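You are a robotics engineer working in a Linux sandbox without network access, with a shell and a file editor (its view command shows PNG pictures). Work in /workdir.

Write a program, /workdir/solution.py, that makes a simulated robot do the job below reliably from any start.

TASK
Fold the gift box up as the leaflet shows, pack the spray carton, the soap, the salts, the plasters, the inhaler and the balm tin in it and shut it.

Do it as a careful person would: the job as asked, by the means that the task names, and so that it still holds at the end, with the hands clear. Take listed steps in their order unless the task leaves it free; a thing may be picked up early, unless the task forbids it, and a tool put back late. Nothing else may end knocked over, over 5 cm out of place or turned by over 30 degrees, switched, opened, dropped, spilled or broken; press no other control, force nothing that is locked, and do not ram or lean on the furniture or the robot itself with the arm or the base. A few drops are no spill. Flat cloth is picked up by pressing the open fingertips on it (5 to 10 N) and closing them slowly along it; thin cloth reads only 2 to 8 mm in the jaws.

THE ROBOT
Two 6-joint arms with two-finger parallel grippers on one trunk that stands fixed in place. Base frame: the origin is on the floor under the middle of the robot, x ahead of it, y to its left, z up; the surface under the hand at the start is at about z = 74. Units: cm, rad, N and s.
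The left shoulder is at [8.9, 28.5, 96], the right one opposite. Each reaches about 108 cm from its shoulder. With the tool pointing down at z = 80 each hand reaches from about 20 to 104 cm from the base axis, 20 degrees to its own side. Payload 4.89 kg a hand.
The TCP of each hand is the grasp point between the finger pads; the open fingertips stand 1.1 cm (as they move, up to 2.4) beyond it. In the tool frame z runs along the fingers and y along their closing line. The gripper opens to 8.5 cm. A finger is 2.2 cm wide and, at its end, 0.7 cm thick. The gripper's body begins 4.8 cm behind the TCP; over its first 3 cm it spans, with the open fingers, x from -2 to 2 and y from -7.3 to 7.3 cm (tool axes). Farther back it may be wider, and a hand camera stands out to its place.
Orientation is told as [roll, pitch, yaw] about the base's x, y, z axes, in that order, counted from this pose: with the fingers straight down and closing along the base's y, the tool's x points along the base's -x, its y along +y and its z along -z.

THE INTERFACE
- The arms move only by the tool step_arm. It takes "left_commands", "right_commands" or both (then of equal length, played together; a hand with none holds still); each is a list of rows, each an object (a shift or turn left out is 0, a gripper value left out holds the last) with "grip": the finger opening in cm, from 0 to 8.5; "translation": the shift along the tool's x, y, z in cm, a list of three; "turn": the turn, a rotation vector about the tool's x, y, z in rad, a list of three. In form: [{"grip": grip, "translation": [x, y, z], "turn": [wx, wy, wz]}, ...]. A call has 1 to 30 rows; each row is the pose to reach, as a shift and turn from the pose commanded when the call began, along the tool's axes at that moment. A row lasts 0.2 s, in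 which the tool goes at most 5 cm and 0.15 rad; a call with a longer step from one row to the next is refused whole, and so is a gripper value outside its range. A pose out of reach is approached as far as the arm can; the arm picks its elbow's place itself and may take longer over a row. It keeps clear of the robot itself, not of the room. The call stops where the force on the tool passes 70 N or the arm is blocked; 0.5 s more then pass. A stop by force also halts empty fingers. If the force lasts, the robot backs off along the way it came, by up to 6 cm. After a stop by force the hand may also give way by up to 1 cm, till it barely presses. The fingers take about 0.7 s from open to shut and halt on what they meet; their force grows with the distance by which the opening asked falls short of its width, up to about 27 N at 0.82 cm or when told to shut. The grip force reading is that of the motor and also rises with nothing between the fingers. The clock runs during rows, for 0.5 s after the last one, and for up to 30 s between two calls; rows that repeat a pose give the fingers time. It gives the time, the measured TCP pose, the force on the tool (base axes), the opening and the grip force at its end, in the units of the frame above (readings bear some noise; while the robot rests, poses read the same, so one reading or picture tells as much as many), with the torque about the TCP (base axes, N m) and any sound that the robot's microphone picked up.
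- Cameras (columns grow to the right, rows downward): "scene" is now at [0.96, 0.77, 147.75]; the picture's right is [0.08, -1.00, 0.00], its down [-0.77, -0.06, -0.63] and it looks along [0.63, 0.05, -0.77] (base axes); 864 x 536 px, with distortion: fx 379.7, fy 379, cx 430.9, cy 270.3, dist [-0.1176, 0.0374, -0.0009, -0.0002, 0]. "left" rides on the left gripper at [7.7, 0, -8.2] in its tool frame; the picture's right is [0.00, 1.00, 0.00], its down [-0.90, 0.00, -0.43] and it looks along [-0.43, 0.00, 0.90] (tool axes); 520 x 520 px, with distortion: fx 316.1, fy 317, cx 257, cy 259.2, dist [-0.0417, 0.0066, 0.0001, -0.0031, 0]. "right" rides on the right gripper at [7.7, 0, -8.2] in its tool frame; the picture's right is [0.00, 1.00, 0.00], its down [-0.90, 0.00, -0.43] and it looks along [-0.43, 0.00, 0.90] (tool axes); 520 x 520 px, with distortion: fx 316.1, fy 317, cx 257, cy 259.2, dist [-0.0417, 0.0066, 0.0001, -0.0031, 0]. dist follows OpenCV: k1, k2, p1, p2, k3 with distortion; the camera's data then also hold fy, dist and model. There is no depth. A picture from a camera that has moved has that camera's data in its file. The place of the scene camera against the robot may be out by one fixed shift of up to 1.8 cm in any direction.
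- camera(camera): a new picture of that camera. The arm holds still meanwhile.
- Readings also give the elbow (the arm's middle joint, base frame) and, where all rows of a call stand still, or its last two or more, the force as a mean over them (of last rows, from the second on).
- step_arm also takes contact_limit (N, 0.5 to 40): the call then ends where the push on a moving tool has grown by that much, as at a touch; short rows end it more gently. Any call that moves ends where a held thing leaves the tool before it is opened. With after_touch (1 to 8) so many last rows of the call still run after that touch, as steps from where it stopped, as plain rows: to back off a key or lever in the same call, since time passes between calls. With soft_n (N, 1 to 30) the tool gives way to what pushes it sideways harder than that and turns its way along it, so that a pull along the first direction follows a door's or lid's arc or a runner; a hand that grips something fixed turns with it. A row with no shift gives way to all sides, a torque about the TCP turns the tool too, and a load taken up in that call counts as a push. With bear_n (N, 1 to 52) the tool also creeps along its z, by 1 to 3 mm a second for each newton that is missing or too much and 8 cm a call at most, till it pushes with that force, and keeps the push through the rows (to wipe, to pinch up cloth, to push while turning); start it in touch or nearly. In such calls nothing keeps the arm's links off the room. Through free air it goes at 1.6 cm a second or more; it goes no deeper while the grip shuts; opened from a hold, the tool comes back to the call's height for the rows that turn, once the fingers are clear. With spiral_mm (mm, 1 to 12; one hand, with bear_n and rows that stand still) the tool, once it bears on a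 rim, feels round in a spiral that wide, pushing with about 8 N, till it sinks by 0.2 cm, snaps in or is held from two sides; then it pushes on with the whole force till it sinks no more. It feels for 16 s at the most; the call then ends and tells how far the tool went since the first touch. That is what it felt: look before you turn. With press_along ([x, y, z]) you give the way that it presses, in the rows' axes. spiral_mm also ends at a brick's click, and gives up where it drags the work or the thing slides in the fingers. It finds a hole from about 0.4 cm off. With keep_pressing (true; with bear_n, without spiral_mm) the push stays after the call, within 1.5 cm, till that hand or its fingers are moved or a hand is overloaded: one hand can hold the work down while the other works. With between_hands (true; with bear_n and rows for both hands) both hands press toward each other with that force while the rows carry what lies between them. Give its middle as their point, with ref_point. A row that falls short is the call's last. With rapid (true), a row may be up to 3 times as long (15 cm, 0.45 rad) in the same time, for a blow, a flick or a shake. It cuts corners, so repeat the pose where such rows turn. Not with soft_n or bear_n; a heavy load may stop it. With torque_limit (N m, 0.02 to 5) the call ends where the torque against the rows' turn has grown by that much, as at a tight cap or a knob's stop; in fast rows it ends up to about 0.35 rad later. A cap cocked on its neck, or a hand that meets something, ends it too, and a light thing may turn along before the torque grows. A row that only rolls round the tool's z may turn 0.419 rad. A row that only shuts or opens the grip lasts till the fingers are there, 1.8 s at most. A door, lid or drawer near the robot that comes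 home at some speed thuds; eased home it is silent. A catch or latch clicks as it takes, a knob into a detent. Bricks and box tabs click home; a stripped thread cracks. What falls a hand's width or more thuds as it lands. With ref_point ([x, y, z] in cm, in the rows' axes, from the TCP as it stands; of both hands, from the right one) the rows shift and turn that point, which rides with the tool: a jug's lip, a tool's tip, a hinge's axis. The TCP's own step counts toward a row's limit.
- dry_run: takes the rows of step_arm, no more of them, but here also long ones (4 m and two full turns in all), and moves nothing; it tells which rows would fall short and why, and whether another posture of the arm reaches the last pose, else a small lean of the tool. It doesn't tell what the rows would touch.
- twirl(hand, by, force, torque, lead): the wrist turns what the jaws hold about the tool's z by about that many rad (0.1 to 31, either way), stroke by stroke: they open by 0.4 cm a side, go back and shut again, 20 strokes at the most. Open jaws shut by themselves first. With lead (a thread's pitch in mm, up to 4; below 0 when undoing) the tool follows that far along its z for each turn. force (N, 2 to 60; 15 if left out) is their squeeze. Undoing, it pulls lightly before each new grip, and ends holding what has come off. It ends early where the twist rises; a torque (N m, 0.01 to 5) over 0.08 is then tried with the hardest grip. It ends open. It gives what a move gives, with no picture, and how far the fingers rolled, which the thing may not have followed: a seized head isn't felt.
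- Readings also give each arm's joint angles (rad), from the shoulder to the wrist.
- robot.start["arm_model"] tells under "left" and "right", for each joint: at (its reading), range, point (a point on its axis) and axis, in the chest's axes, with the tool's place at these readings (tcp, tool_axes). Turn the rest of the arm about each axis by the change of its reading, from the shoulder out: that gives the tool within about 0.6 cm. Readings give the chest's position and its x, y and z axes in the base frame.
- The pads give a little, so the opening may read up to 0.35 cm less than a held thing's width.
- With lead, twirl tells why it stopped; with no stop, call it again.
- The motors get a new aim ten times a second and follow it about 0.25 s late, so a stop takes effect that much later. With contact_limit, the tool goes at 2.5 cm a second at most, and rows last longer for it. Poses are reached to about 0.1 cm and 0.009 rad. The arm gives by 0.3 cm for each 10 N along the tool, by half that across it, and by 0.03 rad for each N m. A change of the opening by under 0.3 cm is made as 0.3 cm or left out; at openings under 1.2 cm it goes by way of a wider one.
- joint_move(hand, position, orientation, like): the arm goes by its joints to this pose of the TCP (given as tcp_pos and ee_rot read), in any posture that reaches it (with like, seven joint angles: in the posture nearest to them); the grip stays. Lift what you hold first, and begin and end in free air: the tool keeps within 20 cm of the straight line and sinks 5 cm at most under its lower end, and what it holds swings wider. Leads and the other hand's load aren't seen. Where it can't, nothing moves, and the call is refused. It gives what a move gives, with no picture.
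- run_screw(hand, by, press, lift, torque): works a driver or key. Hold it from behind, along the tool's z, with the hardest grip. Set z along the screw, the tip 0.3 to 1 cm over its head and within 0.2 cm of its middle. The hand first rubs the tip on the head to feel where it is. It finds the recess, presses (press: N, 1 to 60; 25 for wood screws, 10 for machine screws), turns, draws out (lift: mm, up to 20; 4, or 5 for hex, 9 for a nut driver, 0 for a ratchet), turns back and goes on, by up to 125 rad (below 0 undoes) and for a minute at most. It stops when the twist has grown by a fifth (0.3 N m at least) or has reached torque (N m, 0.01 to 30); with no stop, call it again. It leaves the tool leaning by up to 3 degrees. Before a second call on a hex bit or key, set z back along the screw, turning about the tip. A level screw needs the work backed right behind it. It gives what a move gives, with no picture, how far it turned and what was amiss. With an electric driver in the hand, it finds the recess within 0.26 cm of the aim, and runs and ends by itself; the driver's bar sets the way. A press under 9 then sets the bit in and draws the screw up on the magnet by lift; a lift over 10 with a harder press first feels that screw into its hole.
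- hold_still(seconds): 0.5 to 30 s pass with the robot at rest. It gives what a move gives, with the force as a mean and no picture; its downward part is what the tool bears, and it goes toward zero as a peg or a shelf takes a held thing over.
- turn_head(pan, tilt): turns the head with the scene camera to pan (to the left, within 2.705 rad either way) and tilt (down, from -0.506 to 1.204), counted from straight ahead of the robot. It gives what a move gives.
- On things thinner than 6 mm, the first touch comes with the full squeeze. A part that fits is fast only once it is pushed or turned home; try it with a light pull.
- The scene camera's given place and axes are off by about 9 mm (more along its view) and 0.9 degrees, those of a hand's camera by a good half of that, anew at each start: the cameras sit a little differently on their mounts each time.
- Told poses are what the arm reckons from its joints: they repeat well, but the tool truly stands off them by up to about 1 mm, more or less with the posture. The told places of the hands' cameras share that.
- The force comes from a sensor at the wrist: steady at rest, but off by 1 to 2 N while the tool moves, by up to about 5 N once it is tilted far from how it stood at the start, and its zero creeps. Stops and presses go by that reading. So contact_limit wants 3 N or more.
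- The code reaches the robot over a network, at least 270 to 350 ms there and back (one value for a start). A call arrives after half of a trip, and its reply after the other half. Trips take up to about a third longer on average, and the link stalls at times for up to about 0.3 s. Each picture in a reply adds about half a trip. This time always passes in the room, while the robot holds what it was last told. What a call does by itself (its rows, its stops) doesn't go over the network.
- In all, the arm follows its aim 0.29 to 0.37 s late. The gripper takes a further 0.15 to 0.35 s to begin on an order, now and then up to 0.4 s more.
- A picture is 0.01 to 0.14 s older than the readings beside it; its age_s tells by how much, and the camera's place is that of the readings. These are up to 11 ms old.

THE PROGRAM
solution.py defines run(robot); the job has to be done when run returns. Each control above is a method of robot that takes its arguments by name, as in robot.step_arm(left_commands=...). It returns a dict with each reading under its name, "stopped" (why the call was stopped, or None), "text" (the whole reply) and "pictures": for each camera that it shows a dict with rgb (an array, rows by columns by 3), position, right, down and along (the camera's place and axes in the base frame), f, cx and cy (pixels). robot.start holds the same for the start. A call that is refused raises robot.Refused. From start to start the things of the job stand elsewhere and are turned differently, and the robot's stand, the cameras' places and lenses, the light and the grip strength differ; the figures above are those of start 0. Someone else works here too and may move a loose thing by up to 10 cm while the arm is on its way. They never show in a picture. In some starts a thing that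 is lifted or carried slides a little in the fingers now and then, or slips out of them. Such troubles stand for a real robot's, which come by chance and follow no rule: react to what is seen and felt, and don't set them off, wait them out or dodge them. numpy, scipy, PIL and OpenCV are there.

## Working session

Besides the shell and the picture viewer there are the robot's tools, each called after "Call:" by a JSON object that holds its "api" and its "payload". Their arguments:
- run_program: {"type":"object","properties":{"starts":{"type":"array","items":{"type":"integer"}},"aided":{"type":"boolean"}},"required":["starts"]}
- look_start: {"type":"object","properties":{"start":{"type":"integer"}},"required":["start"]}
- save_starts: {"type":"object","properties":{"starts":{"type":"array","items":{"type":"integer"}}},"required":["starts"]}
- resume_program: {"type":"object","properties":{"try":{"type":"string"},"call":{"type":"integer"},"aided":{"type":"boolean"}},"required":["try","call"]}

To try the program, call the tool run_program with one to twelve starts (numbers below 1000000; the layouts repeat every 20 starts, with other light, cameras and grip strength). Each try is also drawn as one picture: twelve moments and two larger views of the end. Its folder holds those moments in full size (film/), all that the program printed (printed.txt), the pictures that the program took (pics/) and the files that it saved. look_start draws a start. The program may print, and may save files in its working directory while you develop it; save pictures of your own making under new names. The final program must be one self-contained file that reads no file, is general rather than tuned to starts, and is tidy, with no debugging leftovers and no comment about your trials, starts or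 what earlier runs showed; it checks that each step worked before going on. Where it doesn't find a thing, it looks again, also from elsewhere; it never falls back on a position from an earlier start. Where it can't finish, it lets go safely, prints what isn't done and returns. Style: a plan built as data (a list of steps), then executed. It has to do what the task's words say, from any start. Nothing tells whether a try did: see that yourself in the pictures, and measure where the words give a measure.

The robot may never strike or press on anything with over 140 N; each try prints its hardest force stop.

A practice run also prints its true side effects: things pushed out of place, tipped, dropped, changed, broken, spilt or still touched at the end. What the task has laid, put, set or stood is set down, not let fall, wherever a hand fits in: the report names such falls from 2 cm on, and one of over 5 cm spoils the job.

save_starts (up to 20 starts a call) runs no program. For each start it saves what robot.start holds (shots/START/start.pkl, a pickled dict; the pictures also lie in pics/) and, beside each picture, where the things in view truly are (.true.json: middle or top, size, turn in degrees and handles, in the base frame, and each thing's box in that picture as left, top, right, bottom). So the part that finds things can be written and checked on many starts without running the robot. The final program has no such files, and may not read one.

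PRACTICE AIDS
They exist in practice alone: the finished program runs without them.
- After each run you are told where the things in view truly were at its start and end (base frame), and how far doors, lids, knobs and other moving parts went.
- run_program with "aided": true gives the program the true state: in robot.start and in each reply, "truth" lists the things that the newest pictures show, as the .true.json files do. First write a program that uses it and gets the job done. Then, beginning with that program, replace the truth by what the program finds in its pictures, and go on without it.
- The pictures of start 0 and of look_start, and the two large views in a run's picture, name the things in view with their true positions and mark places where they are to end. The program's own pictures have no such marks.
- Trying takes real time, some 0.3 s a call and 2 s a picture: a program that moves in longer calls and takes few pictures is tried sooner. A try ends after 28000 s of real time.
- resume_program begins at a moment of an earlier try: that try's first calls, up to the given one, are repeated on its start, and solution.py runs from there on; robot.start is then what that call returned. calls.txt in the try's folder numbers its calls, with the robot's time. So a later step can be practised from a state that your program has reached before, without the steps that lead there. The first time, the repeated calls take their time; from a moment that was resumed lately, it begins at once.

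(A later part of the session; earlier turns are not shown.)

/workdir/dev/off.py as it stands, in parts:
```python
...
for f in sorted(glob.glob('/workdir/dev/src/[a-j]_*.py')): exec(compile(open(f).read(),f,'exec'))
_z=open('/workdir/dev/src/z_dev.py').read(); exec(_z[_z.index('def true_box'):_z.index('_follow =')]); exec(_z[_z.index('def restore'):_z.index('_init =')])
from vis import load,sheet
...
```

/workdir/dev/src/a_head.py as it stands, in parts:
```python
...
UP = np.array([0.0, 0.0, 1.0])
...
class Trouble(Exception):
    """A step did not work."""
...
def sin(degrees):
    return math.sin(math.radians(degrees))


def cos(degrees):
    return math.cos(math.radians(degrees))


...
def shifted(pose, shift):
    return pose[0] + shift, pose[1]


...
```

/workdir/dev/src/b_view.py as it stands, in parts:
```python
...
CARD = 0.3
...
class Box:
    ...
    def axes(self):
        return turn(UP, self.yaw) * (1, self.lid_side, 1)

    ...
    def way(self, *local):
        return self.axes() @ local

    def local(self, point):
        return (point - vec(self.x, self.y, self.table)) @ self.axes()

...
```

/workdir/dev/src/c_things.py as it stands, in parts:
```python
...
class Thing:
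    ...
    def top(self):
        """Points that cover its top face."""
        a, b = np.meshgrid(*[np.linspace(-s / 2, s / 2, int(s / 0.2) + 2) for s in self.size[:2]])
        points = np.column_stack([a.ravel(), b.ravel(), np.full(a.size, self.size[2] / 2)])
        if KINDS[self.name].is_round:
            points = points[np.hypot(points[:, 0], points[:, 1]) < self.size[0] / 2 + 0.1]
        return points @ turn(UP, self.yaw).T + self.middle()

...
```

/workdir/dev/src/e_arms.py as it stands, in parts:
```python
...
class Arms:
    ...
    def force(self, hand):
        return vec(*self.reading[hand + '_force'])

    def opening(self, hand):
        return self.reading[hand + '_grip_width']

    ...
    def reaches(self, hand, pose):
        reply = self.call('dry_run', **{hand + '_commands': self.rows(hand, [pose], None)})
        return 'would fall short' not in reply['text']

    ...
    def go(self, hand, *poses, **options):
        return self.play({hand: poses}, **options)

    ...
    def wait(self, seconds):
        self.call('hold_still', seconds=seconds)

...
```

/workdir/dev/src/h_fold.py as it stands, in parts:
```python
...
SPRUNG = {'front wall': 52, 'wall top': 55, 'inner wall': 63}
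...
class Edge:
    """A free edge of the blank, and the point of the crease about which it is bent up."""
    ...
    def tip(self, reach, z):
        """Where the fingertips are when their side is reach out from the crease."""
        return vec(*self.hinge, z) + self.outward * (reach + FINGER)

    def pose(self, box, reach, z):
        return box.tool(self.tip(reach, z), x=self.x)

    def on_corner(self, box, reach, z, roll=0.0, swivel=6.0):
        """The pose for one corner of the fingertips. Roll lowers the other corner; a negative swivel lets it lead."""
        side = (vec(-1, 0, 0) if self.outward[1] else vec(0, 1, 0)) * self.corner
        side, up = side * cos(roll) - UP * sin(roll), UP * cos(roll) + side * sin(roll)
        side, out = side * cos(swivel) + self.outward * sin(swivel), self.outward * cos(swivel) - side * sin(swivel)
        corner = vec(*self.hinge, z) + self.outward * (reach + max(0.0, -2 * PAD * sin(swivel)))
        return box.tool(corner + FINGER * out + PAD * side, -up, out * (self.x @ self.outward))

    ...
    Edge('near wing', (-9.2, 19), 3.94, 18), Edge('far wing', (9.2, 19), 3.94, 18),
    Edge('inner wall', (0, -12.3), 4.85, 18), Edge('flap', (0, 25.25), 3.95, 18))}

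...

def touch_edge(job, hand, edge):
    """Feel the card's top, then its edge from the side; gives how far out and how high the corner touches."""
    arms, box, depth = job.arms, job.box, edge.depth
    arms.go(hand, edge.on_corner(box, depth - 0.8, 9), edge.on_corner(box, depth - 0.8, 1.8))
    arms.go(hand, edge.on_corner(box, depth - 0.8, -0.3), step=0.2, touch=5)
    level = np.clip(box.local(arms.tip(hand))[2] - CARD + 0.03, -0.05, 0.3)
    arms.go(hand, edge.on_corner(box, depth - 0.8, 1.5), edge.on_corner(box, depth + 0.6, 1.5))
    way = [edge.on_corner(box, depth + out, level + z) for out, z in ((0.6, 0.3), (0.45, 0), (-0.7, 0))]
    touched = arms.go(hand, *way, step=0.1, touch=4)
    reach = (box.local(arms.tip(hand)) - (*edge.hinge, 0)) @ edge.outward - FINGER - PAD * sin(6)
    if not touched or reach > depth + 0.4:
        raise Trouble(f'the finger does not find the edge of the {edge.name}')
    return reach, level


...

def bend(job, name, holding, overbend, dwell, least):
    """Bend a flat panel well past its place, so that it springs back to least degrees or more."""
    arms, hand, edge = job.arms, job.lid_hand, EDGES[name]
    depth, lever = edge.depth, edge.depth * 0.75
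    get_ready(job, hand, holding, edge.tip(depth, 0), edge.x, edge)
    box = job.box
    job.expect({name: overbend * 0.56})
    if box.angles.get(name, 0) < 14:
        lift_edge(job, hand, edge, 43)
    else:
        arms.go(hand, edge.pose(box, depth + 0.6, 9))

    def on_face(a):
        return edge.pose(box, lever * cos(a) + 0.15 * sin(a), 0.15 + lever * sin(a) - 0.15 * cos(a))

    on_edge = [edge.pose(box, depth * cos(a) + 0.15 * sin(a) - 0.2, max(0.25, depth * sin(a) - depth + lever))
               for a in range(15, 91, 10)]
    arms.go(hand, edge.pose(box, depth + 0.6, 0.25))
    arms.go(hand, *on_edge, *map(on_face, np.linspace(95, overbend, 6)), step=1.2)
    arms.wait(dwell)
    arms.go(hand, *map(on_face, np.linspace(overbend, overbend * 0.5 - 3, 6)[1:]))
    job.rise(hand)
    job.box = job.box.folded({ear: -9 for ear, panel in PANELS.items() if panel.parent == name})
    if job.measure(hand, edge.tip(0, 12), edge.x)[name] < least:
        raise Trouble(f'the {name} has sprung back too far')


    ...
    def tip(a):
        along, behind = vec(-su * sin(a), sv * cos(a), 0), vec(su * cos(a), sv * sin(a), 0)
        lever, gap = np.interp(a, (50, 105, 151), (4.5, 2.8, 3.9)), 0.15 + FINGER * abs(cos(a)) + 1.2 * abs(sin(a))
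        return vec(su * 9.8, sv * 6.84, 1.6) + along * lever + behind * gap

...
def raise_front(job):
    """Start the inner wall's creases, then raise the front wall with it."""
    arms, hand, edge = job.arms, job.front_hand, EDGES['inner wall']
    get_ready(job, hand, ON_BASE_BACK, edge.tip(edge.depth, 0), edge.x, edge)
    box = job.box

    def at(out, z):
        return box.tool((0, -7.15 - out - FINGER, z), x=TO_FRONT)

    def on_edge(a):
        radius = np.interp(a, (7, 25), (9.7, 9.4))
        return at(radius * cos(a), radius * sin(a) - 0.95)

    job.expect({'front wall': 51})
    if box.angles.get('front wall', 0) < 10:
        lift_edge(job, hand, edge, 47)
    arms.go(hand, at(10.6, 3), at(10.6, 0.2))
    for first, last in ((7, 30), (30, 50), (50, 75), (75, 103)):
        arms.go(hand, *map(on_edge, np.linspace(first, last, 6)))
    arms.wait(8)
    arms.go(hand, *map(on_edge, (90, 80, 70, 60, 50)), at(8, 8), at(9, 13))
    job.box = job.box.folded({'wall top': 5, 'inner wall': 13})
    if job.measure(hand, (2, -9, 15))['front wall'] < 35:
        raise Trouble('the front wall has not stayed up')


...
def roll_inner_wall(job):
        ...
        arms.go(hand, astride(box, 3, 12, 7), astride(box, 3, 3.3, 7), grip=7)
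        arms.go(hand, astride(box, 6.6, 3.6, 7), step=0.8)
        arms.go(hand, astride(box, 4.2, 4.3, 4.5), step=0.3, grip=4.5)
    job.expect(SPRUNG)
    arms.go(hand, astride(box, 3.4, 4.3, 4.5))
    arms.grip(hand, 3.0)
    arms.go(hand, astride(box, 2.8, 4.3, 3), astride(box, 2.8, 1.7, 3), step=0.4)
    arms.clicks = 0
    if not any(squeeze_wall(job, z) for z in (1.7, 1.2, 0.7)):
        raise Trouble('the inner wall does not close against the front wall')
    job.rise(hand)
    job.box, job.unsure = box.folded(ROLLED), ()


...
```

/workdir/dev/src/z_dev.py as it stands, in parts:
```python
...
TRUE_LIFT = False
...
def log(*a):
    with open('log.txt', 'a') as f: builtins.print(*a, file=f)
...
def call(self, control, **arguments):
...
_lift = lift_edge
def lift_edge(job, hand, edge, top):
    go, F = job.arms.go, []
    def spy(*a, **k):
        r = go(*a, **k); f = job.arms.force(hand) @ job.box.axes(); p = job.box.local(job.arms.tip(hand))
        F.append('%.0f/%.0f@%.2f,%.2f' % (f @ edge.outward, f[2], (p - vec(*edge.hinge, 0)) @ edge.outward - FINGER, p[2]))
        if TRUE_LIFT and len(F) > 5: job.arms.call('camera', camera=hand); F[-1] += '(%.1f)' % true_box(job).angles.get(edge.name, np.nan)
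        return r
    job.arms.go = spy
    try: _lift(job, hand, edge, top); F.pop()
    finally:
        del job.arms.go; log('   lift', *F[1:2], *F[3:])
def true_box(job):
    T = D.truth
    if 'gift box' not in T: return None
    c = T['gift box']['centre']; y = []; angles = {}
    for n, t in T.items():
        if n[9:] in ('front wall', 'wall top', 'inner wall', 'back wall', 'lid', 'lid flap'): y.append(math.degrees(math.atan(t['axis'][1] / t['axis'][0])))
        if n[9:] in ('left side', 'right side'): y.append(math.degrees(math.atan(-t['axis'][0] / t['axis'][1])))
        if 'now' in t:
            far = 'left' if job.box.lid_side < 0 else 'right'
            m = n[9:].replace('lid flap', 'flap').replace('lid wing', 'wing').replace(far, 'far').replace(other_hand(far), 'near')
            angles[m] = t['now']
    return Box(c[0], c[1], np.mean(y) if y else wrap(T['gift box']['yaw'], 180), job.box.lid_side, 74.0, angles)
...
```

```bash
cd /workdir/dev; for s in 13 15 14; do echo == $s; awk '/^11 raise/,/^14 /' ../runs/060_start$s/log.txt | cut -c1-170 | head -14; done; awk '$1>=160 && $1<=200 {printf "%s %s %s;",$1,$2,substr($4,1,4)}' ../runs/060_start15/calls.txt; echo; for s in 13 14 15 17 18 19; do echo == $s; grep lift ../runs/060_start$s/log.txt | cut -c1-150; done
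```

```text
== 13
11 raise the front wall: call 136 t 380
   pic 138 ok 90 0 err -0.09 -0.22 0.2 ffe 89/85
   lift 0/2@4.12,0.30 2/2@4.81,0.01 13/1@4.76,0.05 19/1@4.70,0.08 16/0@4.60,0.37 21/2@4.41,1.34 20/4@4.05,2.26 20/10@3.45,3.15 18/12@3.02,3.51
   pic 160 ok 121 9 err -0.01 -0.06 0.3 wt 6/1 | fw=50
12 roll the inner wall over: call 160 t 444
   pic 162 ok 92 5 err 0.02 -0.04 0.2 wt 5/1
13 click the tabs home: call 182 t 492
   pic 184 LOST 21 59 err 0.02 -0.04 0.2 iw 97/73 wt 82/33 ns 89/84 fw 90/52
   pic 187 LOST 48 37 err 0.19 -3.14 0.8 ns 89/84 iw 97/73 fw 90/52 ffe 90/85
   pic 190 LOST 18 68 err 0.19 -3.14 0.8 ns 89/84 iw 97/73 fw 90/52 ffe 90/85
!! click the tabs home: the box is not where or as it should be
   pic 198 LOST 37 117 err 0.28 -3.17 0.8 iw 97/73 wt 82/33 ffe 90/85 fw 90/52 ns 89/84
   pic 201 LOST 48 114 err 0.28 -3.17 0.8 iw 97/73 ffe 90/85 wt 82/33 fw 90/52
   pic 204 LOST 72 90 err 0.28 -3.17 0.8 iw 97/73 wt 82/33 ffe 90/85 fw 90/52
== 15
11 raise the front wall: call 119 t 346
   pic 121 ok 104 0 err -0.05 0.07 0.4 ffe 91/86
   lift 0/2@4.18,0.29 2/0@5.04,0.02 13/1@5.00,0.07 19/1@4.97,0.11 16/0@4.88,0.52 22/3@4.66,1.45 18/4@4.22,2.48 17/9@3.58,3.35 17/11@3.37,3.55
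   pic 143 ok 111 12 err -0.01 0.16 0.4  | fw=50
12 roll the inner wall over: call 143 t 410
   pic 145 ok 102 12 err 0.04 0.24 0.6 
   stop 152 stopped in row 3 (left hand): the held thing left the tool; the commanded pose is now the 
13 click the tabs home: call 166 t 458
   pic 168 LOST 9 75 err -0.06 0.27 0.6 iw 97/71 wt 82/33 ns 89/84 fs 89/85 fw 90/52
   pic 171 LOST 44 41 err 0.03 -2.72 -0.2 ns 89/84 fs 89/85 iw 97/71 fw 90/52
   pic 174 LOST 21 88 err 0.03 -2.72 -0.2 ns 89/84 fs 89/85 iw 97/71 fw 90/52
!! click the tabs home: the box is not where or as it should be
   pic 182 LOST 52 100 err 0.13 -2.75 -0.2 iw 97/71 fs 89/85 wt 82/33 fw 90/52 ns 89/84
   pic 185 LOST 58 98 err 0.13 -2.75 -0.2 iw 97/71 fs 89/85 wt 82/33 fw 90/52
== 14
11 raise the front wall: call 155 t 420
   pic 157 ok 88 1 err 0.06 0.02 -0.3 nfe 91/87 ffe 90/86
   lift -0/-0@4.21,0.29 -0/-0@5.22,0.01 8/-0@4.96,0.05 15/2@4.93,0.05 18/2@4.89,0.03 15/-0@4.79,0.30 19/2@4.63,1.22 21/6@4.24,2.22 17/8@3.57,3.22 15/10@3.17,3.56
   pic 180 ok 100 1 err 0.10 -0.01 -0.1 wt 7/4 | fw=49
12 roll the inner wall over: call 180 t 484
   pic 182 ok 91 4 err 0.11 0.01 -0.1 wt 8/4
13 click the tabs home: call 208 t 539
   pic 210 ok 46 3 err 0.20 0.23 0.1 wt 82/75 iw 97/104
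   212 heard: click, click
14 fold the far wing in: call 214 t 550
160 446.2 hold;161 448.7 step;162 450.7 step;163 452.3 step;164 454.2 hold;165 456.9 step;166 458.5 step;167 461.2 step;168 461.5 came;169 462.7 came;170 465.2 step;171 465.6 came;172 466.7 came;173 469.4 step;174 469.7 came;175 470.9 came;176 472.5 step;177 473.9 hold;178 475.6 step;179 476.9 hold;180 481.5 step;181 484.4 step;182 484.7 came;183 485.9 came;184 488.3 step;185 488.7 came;186 489.8 came;187 492.5 step;188 492.8 came;189 493.9 came;190 495.6 step;191 497.0 hold;192 498.2 step;193 499.6 hold;194 502.0 step;195 502.3 came;196 503.5 came;197 505.9 step;198 506.4 came;199 507.5 came;200 510.2 step;
== 13
   lift -1/1@4.06,0.35 -1/0@5.26,0.05
   lift -0/2@3.98,0.31 2/1@4.67,0.02 10/0@4.61,0.03 14/1@4.47,0.02 17/2@4.36,0.03 15/-0@4.29,0.24 18/-0@4.13,1.00 20/4@3.78,1.74 23/10@3.29,2.65 17/10
   lift 1/2@4.04,0.32 0/0@4.82,0.02 11/0@4.78,0.17 15/0@4.67,0.21 16/0@4.66,0.21 14/0@4.56,0.55 17/0@4.37,1.41 16/3@3.97,2.41 17/8@3.39,3.19
   lift 0/2@4.12,0.30 2/2@4.81,0.01 13/1@4.76,0.05 19/1@4.70,0.08 16/0@4.60,0.37 21/2@4.41,1.34 20/4@4.05,2.26 20/10@3.45,3.15 18/12@3.02,3.51
== 14
   lift -0/1@4.08,0.29 -1/2@5.19,-0.02 3/2@4.79,0.09 10/5@4.75,0.10 15/6@4.73,0.08 0/0@4.10,0.40 0/-1@5.34,0.90
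   lift -0/-0@4.02,0.30 0/1@5.02,0.01 6/1@4.76,0.01 14/3@4.71,0.03 15/4@4.70,0.03 12/-1@4.56,0.23 20/-0@4.31,1.00 21/3@4.05,1.83 21/9@3.48,2.84 18/11@
   lift 0/0@4.07,0.27 -0/1@5.22,0.01 2/1@4.77,-0.02 9/0@4.72,0.10 15/-0@4.70,0.17 16/-0@4.57,0.51 17/-0@4.37,1.41 14/3@3.95,2.32 16/9@3.37,3.14
   lift -0/-0@4.21,0.29 -0/-0@5.22,0.01 8/-0@4.96,0.05 15/2@4.93,0.05 18/2@4.89,0.03 15/-0@4.79,0.30 19/2@4.63,1.22 21/6@4.24,2.22 17/8@3.57,3.22 15/1
   lift -1/1@3.22,0.29 -1/1@4.55,0.80
   lift 0/2@3.34,0.28 -1/1@4.57,0.54
   lift -0/2@3.23,0.27 -0/1@4.03,-0.02 13/-0@3.93,0.15 16/0@3.93,0.20 18/0@3.92,0.22 20/-0@3.85,0.61 17/0@3.68,1.33 17/5@3.32,2.08 15/8@2.90,2.64
   lift 1/3@3.19,0.27 0/1@4.50,-0.03
   lift -1/2@3.11,0.30 0/0@4.18,-0.03 9/2@4.02,0.00 15/3@3.96,-0.01 17/4@3.87,0.01 15/-0@3.81,0.27 19/-1@3.61,0.91 22/4@3.35,1.56 24/11@2.91,2.34 15/9
   lift 0/3@3.19,0.29 1/0@3.89,-0.01 14/0@3.84,0.06 19/0@3.84,0.08 19/1@3.77,0.42 18/2@3.64,1.19 20/7@3.29,1.92 18/11@2.83,2.62
== 15
   lift 1/2@4.01,0.32 2/1@4.67,0.01 12/1@4.56,0.03 16/1@4.40,0.01 17/1@4.35,0.01 15/-1@4.23,0.28 19/-0@4.07,0.99 23/2@3.79,1.66 24/10@3.28,2.66 20/13@
   lift 1/2@4.11,0.29 3/-0@4.85,0.05 11/-0@4.80,0.12 14/-0@4.70,0.14 17/-1@4.63,0.17 17/-1@4.47,0.41 20/0@4.27,1.31 20/4@3.92,2.22 19/8@3.38,3.04 17/9
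   lift 0/2@4.18,0.29 2/0@5.04,0.02 13/1@5.00,0.07 19/1@4.97,0.11 16/0@4.88,0.52 22/3@4.66,1.45 18/4@4.22,2.48 17/9@3.58,3.35 17/11@3.37,3.55
== 17
   lift 1/-0@4.06,0.26 2/-0@4.82,-0.01 13/1@4.79,-0.03 17/2@4.70,-0.05 15/-1@4.60,0.20 19/-1@4.36,1.03 22/4@4.03,1.94 22/10@3.52,2.83 16/9@3.00,3.34
   lift 0/2@4.08,0.24 -0/0@4.75,-0.05 13/-0@4.68,0.14 15/-1@4.60,0.21 13/-2@4.51,0.54 18/-1@4.31,1.38 17/2@3.88,2.33 16/6@3.33,3.12 15/8@3.15,3.27
   lift 0/0@4.06,0.31 -0/1@5.30,0.04 0/1@4.85,-0.00 8/2@4.74,0.02 16/2@4.71,0.03 15/1@4.62,0.26 18/1@4.49,1.10 20/4@4.10,2.09 22/10@3.53,3.00 16/10@2.
== 18
   lift 1/2@4.03,0.29 1/1@4.87,-0.01 11/2@4.79,0.02 14/2@4.67,0.03 16/3@4.61,0.01 15/0@4.47,0.22 18/-1@4.33,0.97 21/3@3.99,1.78 21/10@3.42,2.76 20/13@
   lift -1/2@4.05,0.28 0/1@4.68,-0.00 12/1@4.58,0.13 16/0@4.48,0.14 14/-1@4.41,0.52 17/1@4.16,1.41 17/4@3.76,2.29 14/7@3.23,3.07 16/9@3.04,3.25
   lift -0/2@4.17,0.30 -0/1@5.33,0.01
   lift 1/2@4.03,0.29 1/1@4.87,-0.02 12/1@4.84,0.03 18/2@4.80,0.03 16/1@4.70,0.33 23/5@4.49,1.36 19/5@4.16,2.25 21/12@3.52,3.21 15/10@3.20,3.51
== 19
   lift -0/0@3.97,0.31 2/-0@4.68,0.02 12/0@4.62,0.04 15/1@4.46,0.04 16/1@4.38,0.04 16/0@4.26,0.26 19/-0@4.09,0.99 21/4@3.81,1.86 21/9@3.32,2.71 19/11@
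   lift 1/0@4.01,0.31 3/-1@4.86,0.08 12/-0@4.80,0.07 16/-1@4.69,0.13 17/0@4.67,0.11 17/0@4.50,0.47 20/0@4.32,1.25 20/5@3.95,2.23 18/8@3.40,3.07 17/8@3
   lift -0/1@4.22,0.32 1/-0@4.95,0.05 12/0@4.92,0.02 18/1@4.89,0.07 16/0@4.76,0.48 19/2@4.56,1.49 21/6@4.17,2.34 18/10@3.57,3.28 15/10@3.24,3.53
```

```bash
cd /workdir/dev; python3 - <<'E'
def sub(f,a,b):
    s=open('src/'+f).read(); assert s.count(a)==1,(f,a,s.count(a)); open('src/'+f,'w').write(s.replace(a,b))
s=open('src/h_fold.py').read()
a=s.index('def touch_edge'); b=s.index('def bend')
s=s[:a]+'''def bear_on_edge(job, hand, edge):
    """Feel the card's top, then push on its edge; gives the corner's reach and height, and the force in free air."""
    arms, box, depth = job.arms, job.box, edge.depth
    arms.go(hand, edge.on_corner(box, depth - 0.8, 9), edge.on_corner(box, depth - 0.8, 1.8))
    arms.go(hand, edge.on_corner(box, depth - 0.8, -0.3), step=0.2, touch=5)
    level = np.clip(box.local(arms.tip(hand))[2] - CARD + 0.02, -0.05, 0.3)
    arms.go(hand, edge.on_corner(box, depth - 0.8, 1.5), edge.on_corner(box, depth + 0.7, 1.5),
            *[edge.on_corner(box, depth + 0.7, level + 0.6)] * 2)
    unloaded, reach = arms.force(hand), depth - 0.15
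    arms.go(hand, edge.on_corner(box, depth + 0.55, level), step=0.15)
    while reach > depth - 1.5:
        arms.go(hand, *[edge.on_corner(box, reach, level)] * 2, step=0.12)
        missing = edge.preload - (arms.force(hand) - unloaded) @ box.way(*edge.outward)
        if missing < 2:
            return reach, level, unloaded
        reach -= min(missing * 0.035, 0.35)
    raise Trouble(f'the finger does not find the edge of the {edge.name}')


def lift_edge(job, hand, edge):
    """Start a crease: one corner of the fingertips grips the edge by pushing it toward the crease, and rises.

    Once the edge is off the table, the other corner steps in lower down, where it cannot slide off.
    """
    arms, box, depth, outward = job.arms, job.box, edge.depth, job.box.way(*edge.outward)
    if not arms.reaches(hand, edge.on_corner(box, depth + 2, 0, roll=15)):
        edge = replace(edge, corner=-1)
    reach, level, unloaded = bear_on_edge(job, hand, edge)
    angle, lifted = 36 / depth, 0.0

    def on_arc(a, roll=13, swivel=-4):
        return edge.on_corner(box, reach * cos(a) + 0.1 * sin(a), level + reach * sin(a), roll, swivel)

    arms.go(hand, *[on_arc(angle * (0.2 + 0.8 * share), 13 * share, 6) for share in np.linspace(0, 1, 11)],
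            *[on_arc(angle, 13, swivel) for swivel in (4, 2, 0, -2, -4)], step=0.12)
    while True:
        push = (arms.force(hand) - unloaded) @ (outward * cos(angle) + UP * sin(angle))
        before, lifted = lifted, math.degrees(math.asin(np.clip(box.local(arms.tip(hand))[2] / depth, 0, 1)))
        if push < 2 or lifted > 41 or angle > 65 or 25 < lifted < before + 1.5:
            break
        reach -= np.clip((edge.preload - push) * 0.04, -0.3, 0.3)
        rise = min(44 - lifted, 13, 80 / depth)
        arms.go(hand, *map(on_arc, np.linspace(angle, angle + rise, 5)[1:]))
        angle += rise
    arms.go(hand, shifted(arms.aim[hand], outward * 1.5), edge.pose(box, depth + 0.6, reach * sin(angle) + 0.3))
    if push < 2 and lifted < 34:
        raise Trouble(f'the finger has slipped off the {edge.name}')


'''+s[b:]
open('src/h_fold.py','w').write(s)
sub('h_fold.py','lift_edge(job, hand, edge, 43)','lift_edge(job, hand, edge)')
sub('h_fold.py','lift_edge(job, hand, edge, 47)','lift_edge(job, hand, edge)')
sub('h_fold.py',"Edge('inner wall', (0, -12.3), 4.85, 18)","Edge('front wall', (0, -7.15), 10.0, 11)")
sub('h_fold.py',"EDGES['inner wall']","EDGES['front wall']")
sub('h_fold.py','''"""Start the inner wall's creases, then raise the front wall with it."""''','''"""Raise the front wall by the inner wall's edge; past upright, that starts the crease along its top."""''')
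sub('h_fold.py',"{'wall top': 5, 'inner wall': 13}","{'wall top': 9, 'inner wall': 2}")
sub('z_dev.py','def lift_edge(job, hand, edge, top):','def lift_edge(job, hand, edge):')
sub('z_dev.py','_lift(job, hand, edge, top)','_lift(job, hand, edge)')
sub('z_dev.py',"F[-1] += '(%.1f)' % true_box(job).angles.get(edge.name, np.nan)","F[-1] += '(%s)' % ' '.join('%.0f' % true_box(job).angles.get(n, np.nan) for n in (SPRUNG if edge.name in SPRUNG else [edge.name]))")
sub('z_dev.py',"*F[1:2], *F[3:])","F[1].split(',')[1] if len(F) > 1 else '', *F[4:])")
s=open('src/z_dev.py').read()
s=s.replace("def true_box(job):",'''_squeeze = squeeze_wall
def squeeze_wall(job, z):
    def st():
        if TRUE_LIFT:
            job.arms.call('camera', camera=job.front_hand); log('   wall', *['%.0f' % true_box(job).angles.get(n, np.nan) for n in SPRUNG], job.arms.force(job.front_hand) @ job.box.axes())
    st(); r = _squeeze(job, z); st(); return r
def true_box(job):''',1)
open('src/z_dev.py','w').write(s)
E
./mk dev from=060_start15:11 stop=13 lift=1
```

```text
060_start15 call 119
```

Call:
{"api": "resume_program", "payload": {"try": "060_start15", "call": 119, "aided": true}}

```text
start 15: the program ran to its end; ended at 515 s after 88 calls; force stops 0; side effects: gift box is still touched; picture: runs/061_start15/film.png
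truly, at the start (base frame, cm): gift box middle [58.5, 8.1, 74.1], turned 163.0 degrees; spray carton middle [52.6, 33.6, 75.6], turned -45.0 degrees; gift box inside top [58.4, 7.9, 74.3], turned 163.0 degrees; soap middle [71.3, 31.3, 75.0], turned -88.0 degrees; salts middle [60.4, -27.2, 75.1], turned 60.0 degrees; plasters middle [74.3, -36.4, 74.8], turned 72.0 degrees; inhaler middle [49.7, -29.3, 75.1], turned 124.0 degrees; balm tin middle [66.6, 39.2, 74.9], turned 56.0 degrees; gift box inner wall middle [63.0, 22.4, 74.1], turned to -0.0 degrees (shut 90.0, open 0.0); gift box wall top middle [62.2, 19.8, 74.1], turned to -0.0 degrees (shut 90.0, open 0.0); gift box lid flap middle [50.3, -17.9, 74.1], turned to 0.0 degrees (shut 90.0, open 0.0); gift box lid middle [52.9, -9.7, 74.1], turned to -0.0 degrees (shut 90.0, open 0.0); gift box front wall middle [61.4, 17.2, 74.1], turned to -0.0 degrees (shut 90.0, open 0.0); gift box left front ear middle [72.9, 13.8, 74.1], turned to -0.0 degrees (shut 90.0, open 0.0); gift box left lid wing middle [63.3, -13.3, 74.1], turned to 0.0 degrees (shut 90.0, open 0.0); gift box right lid wing middle [42.3, -6.7, 74.1], turned to 0.0 degrees (shut 90.0, open 0.0)
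truly, at the end (base frame, cm): gift box middle [58.9, 8.1, 74.1], turned 163.0 degrees; spray carton middle [52.6, 33.6, 75.6], turned -45.0 degrees; gift box inside top [58.9, 8.0, 74.3], turned 163.0 degrees; soap middle [71.3, 31.3, 75.0], turned -88.0 degrees; plasters middle [74.3, -36.4, 74.8], turned 72.0 degrees; inhaler middle [49.7, -29.3, 75.1], turned 124.0 degrees; balm tin middle [66.6, 39.2, 74.9], turned 56.0 degrees; gift box back wall middle [56.1, -1.0, 74.2], turned to 0.5 degrees (shut 90.0, open 0.0); gift box right back ear middle [50.2, 3.5, 76.6], turned to 86.8 degrees (shut 90.0, open 0.0); gift box left back ear middle [63.6, -0.7, 76.6], turned to 85.7 degrees (shut 90.0, open 0.0); gift box wall top middle [61.0, 14.7, 79.0], turned to 80.8 degrees (shut 90.0, open 0.0); gift box right side middle [49.7, 11.0, 76.6], turned to 88.8 degrees (shut 90.0, open 0.0); gift box left side middle [68.2, 5.2, 76.6], turned to 88.8 degrees (shut 90.0, open 0.0); gift box inner wall middle [60.8, 14.3, 76.7], turned to 98.3 degrees (shut 90.0, open 0.0); gift box front wall middle [61.1, 15.0, 76.6], turned to 89.5 degrees (shut 90.0, open 0.0); gift box right front ear middle [54.5, 16.7, 76.6], turned to 89.6 degrees (shut 90.0, open 0.0)
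truly, parts that move: gift box inner wall turns from 90 (shut) to 0 (open) degrees: -0 at the start, -0.3 to 109.5 on the way, 98.3 at the end; gift box wall top turns from 90 (shut) to 0 (open) degrees: -0 at the start, -0 to 98 on the way, 80.8 at the end; gift box lid flap turns from 90 (shut) to 0 (open) degrees: 0 at the start, 0 to 0 on the way, -0 at the end; gift box lid turns from 90 (shut) to 0 (open) degrees: -0 at the start, -0.2 to -0 on the way, -0.2 at the end; gift box front wall turns from 90 (shut) to 0 (open) degrees: -0 at the start, -0 to 90.8 on the way, 89.5 at the end; gift box left front ear turns from 90 (shut) to 0 (open) degrees: -0 at the start, -13.9 to 145.1 on the way, 89.6 at the end; gift box left lid wing turns from 90 (shut) to 0 (open) degrees: 0 at the start, 0 to 0 on the way, -0 at the end; gift box right lid wing turns from 90 (shut) to 0 (open) degrees: 0 at the start, 0 to 0 on the way, 0 at the end
```

```bash
cd /workdir/dev; cat $(ls -d ../runs/* | tail -1)/log.txt | cut -c1-350
```

```text
11 raise the front wall: call 119 t 346
   pic 121 ok 101 0 err -0.05 0.07 0.4 ffe 92/86
   dry every row is in reach
   lift 0.28 7/0@10.16,0.02 10/1@10.15,0.02(-0 -0 -0) 9/0@10.11,0.48(2 1 1) 11/0@9.92,1.83(6 6 5) 9/2@9.50,3.15(9 11 10) 9/1@8.84,4.39(13 15 14) 7/2@8.03,5.45(17 22 14) 5/0@7.02,6.28(19 32 14) 5/1@6.24,6.67(20 40 14)
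   pic 154 ok 112 10 err -0.07 0.20 0.3 wt 11/18 | fw=53
12 roll the inner wall over: call 154 t 415
   pic 156 ok 100 9 err -0.01 0.27 0.5 wt 12/18
   wall 91 98 43 [-0.22 -6.21  9.5 ]
   stop 164 stopped in row 3 (left hand): the held thing left the tool; the commanded pose is now the 
   wall 88 83 68 [-1.45  1.07  0.7 ]
   wall 88 83 68 [-1.45  1.07  0.7 ]
   wall 90 79 100 [-0.24 -0.45  0.2 ]
13 click the tabs home: call 201 t 504
   pic 203 ok 82 4 err 0.01 0.32 0.5 
   205 heard: click, click
```

```bash
cd /workdir/dev; python3 - <<'E'
def sub(f,a,b):
    s=open('src/'+f).read(); assert s.count(a)==1,(f,a,s.count(a)); open('src/'+f,'w').write(s.replace(a,b))
sub('h_fold.py','''        reach -= np.clip((edge.preload - push) * 0.04, -0.3, 0.3)
''','''        wanted = edge.preload * np.interp(depth * sin(lifted), (0.6, 1.6), (1, 0.55))
        reach -= np.clip((wanted - push) * 0.04, -0.3, 0.3)
''')
sub('h_fold.py','(1.7, 1.2, 0.7)','(1.7, 1.2, 0.7, 0.7)')
sub('z_dev.py','''    st(); r = _squeeze(job, z); st(); return r''','''    wait, W = job.arms.wait, []
    def spy(s): wait(s); W.append('%.2f/%.0f' % (job.arms.opening(job.front_hand), job.arms.force(job.front_hand)[2]))
    job.arms.wait = spy
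    try: st(); r = _squeeze(job, z); st()
    finally: del job.arms.wait; log('   squeeze', z, *W)
    return r''')
s=open('sm').read().replace("elif 'lift' in l and '!!' not in l: prev=l","elif 'lift' in l and '!!' not in l: prev=l\n        elif l.startswith('   squeeze'): ang.append('sq%d'%(len(l.split())-2))").replace("if 'sprung' in l or 'slipped off' in l","if 'sprung' in l or 'slipped off' in l or 'find the edge' in l")
open('sm','w').write(s)
E
./mk dev from=060_start13:11 stop=13 lift=1
```

```text
060_start13 call 136
```

Call:
{"api": "resume_program", "payload": {"try": "060_start13", "call": 136, "aided": true}}

```text
start 13: the program ran to its end; ended at 507 s after 70 calls; force stops 0; side effects: gift box is still touched; picture: runs/062_start13/film.png
truly, at the start (base frame, cm): gift box middle [59.9, -2.7, 74.1], turned 15.0 degrees; spray carton middle [73.8, 37.6, 75.6], turned 119.0 degrees; gift box inside top [59.9, -2.6, 74.3], turned 15.0 degrees; soap middle [85.3, 33.6, 75.0], turned 48.0 degrees; salts middle [61.2, -31.4, 75.1], turned -95.0 degrees; plasters middle [81.9, -28.3, 74.8], turned 45.0 degrees; inhaler middle [49.6, -31.0, 75.1], turned -116.0 degrees; balm tin middle [61.2, 32.1, 74.9], turned -145.0 degrees; gift box inner wall middle [63.9, -17.2, 74.1], turned to 0.0 degrees (shut 90.0, open 0.0); gift box wall top middle [63.2, -14.6, 74.1], turned to -0.0 degrees (shut 90.0, open 0.0); gift box left front ear middle [50.9, -15.3, 74.1], turned to -0.0 degrees (shut 90.0, open 0.0); gift box front wall middle [62.5, -12.0, 74.1], turned to -0.0 degrees (shut 90.0, open 0.0); gift box right lid wing middle [65.5, 18.4, 74.1], turned to 0.0 degrees (shut 90.0, open 0.0); gift box lid flap middle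 [52.7, 23.5, 74.1], turned to 0.0 degrees (shut 90.0, open 0.0); gift box lid middle [55.0, 15.2, 74.1], turned to 0.0 degrees (shut 90.0, open 0.0); gift box right back ear middle [69.0, 9.6, 74.1], turned to 0.0 degrees (shut 90.0, open 0.0)
truly, at the end (base frame, cm): gift box middle [60.5, -2.8, 74.1], turned 15.0 degrees; spray carton middle [73.8, 37.6, 75.6], turned 119.0 degrees; gift box inside top [60.5, -2.6, 74.3], turned 15.0 degrees; soap middle [85.3, 33.6, 75.0], turned 48.0 degrees; salts middle [61.2, -31.4, 75.1], turned -95.0 degrees; plasters middle [81.9, -28.3, 74.8], turned 45.0 degrees; inhaler middle [49.6, -31.0, 75.1], turned -116.0 degrees; balm tin middle [61.2, 32.1, 74.9], turned -145.0 degrees; gift box back wall middle [58.1, 6.5, 74.1], turned to 0.3 degrees (shut 90.0, open 0.0); gift box left back ear middle [52.0, 2.2, 76.6], turned to 86.4 degrees (shut 90.0, open 0.0); gift box right back ear middle [65.6, 5.7, 76.6], turned to 87.5 degrees (shut 90.0, open 0.0); gift box wall top middle [62.3, -9.4, 79.0], turned to 80.5 degrees (shut 90.0, open 0.0); gift box left side middle [51.1, -5.2, 76.6], turned to 88.7 degrees (shut 90.0, open 0.0); gift box right side middle [69.9, -0.3, 76.6], turned to 88.7 degrees (shut 90.0, open 0.0); gift box inner wall middle [62.2, -9.0, 76.7], turned to 98.5 degrees (shut 90.0, open 0.0); gift box front wall middle [62.4, -9.7, 76.6], turned to 89.5 degrees (shut 90.0, open 0.0)
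truly, parts that move: gift box inner wall turns from 90 (shut) to 0 (open) degrees: 0 at the start, -0.1 to 110 on the way, 98.5 at the end; gift box wall top turns from 90 (shut) to 0 (open) degrees: -0 at the start, -0.4 to 98.3 on the way, 80.5 at the end; gift box left front ear turns from 90 (shut) to 0 (open) degrees: -0 at the start, -12.2 to 145.2 on the way, 89.6 at the end; gift box front wall turns from 90 (shut) to 0 (open) degrees: -0 at the start, -0 to 91.9 on the way, 89.5 at the end; gift box right lid wing turns from 90 (shut) to 0 (open) degrees: 0 at the start, 0 to 0 on the way, 0 at the end; gift box lid flap turns from 90 (shut) to 0 (open) degrees: 0 at the start, 0 to 0 on the way, -0 at the end; gift box lid turns from 90 (shut) to 0 (open) degrees: 0 at the start, -0.2 to 0 on the way, -0.2 at the end; gift box right back ear turns from 90 (shut) to 0 (open) degrees: 0 at the start, -18.6 to 146.9 on the way, 87.5 at the end
```

```bash
cd /workdir/dev; cat $(ls -d ../runs/* | tail -1)/log.txt | cut -c1-350
```

```text
11 raise the front wall: call 136 t 381
   pic 138 ok 91 0 err -0.09 -0.22 0.1 ffe 89/85
   dry every row is in reach
   lift 0.28 4/1@9.96,0.02 9/2@9.94,0.02(-0 -0 0) 9/2@9.93,0.02(-0 -0 0) 12/1@9.90,0.03(-0 -0 0) 13/-0@9.85,0.46(2 2 1) 10/0@9.69,1.75(5 5 5) 7/-0@9.34,3.07(11 8 7) 7/0@8.81,4.31(16 11 10) 7/1@8.05,5.48(22 13 12) 7/2@7.20,6.60(30 13 12)
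   pic 173 ok 116 15 err -0.01 -0.07 0.3  | fw=51
12 roll the inner wall over: call 173 t 448
   pic 175 ok 93 9 err 0.05 -0.07 0.2 
   stop 181 stopped in row 5 (right hand): the held thing left the tool; the commanded pose is now the
   wall 90 98 48 [-0.1   1.99  4.9 ]
   wall 90 79 100 [-0.03 -0.1   0.3 ]
   squeeze 1.7 1.75/4 0.93/-1 0.93/3 0.93/0
13 click the tabs home: call 200 t 496
   pic 202 ok 86 3 err 0.11 0.01 0.1 
   204 heard: click, click
```

```bash
cd /workdir/dev; ls; wc -l src/*.py
```

```text
base.py
col.py
crops.py
exp.py
fold.py
layout.py
lg
lk
ls_
mk
off.py
outl.py
plan.py
sm
src
src_bak6
src_bak7
t1.py
t_a.py
t_b.py
t_case.py
t_col.py
t_find.py
t_in.py
t_items.py
t_mask.py
t_pos.py
t_reach.py
t_roll.py
t_room.py
t_seat.py
t_spr.py
t_sv.py
t_track.py
truepose.json
vis.py
   92 src/a_head.py
  371 src/b_view.py
  152 src/c_things.py
   74 src/d_site.py
  109 src/e_arms.py
  210 src/f_job.py
  234 src/g_carry.py
  418 src/h_fold.py
   74 src/k_plan.py
  139 src/z_dev.py
 1873 total
```

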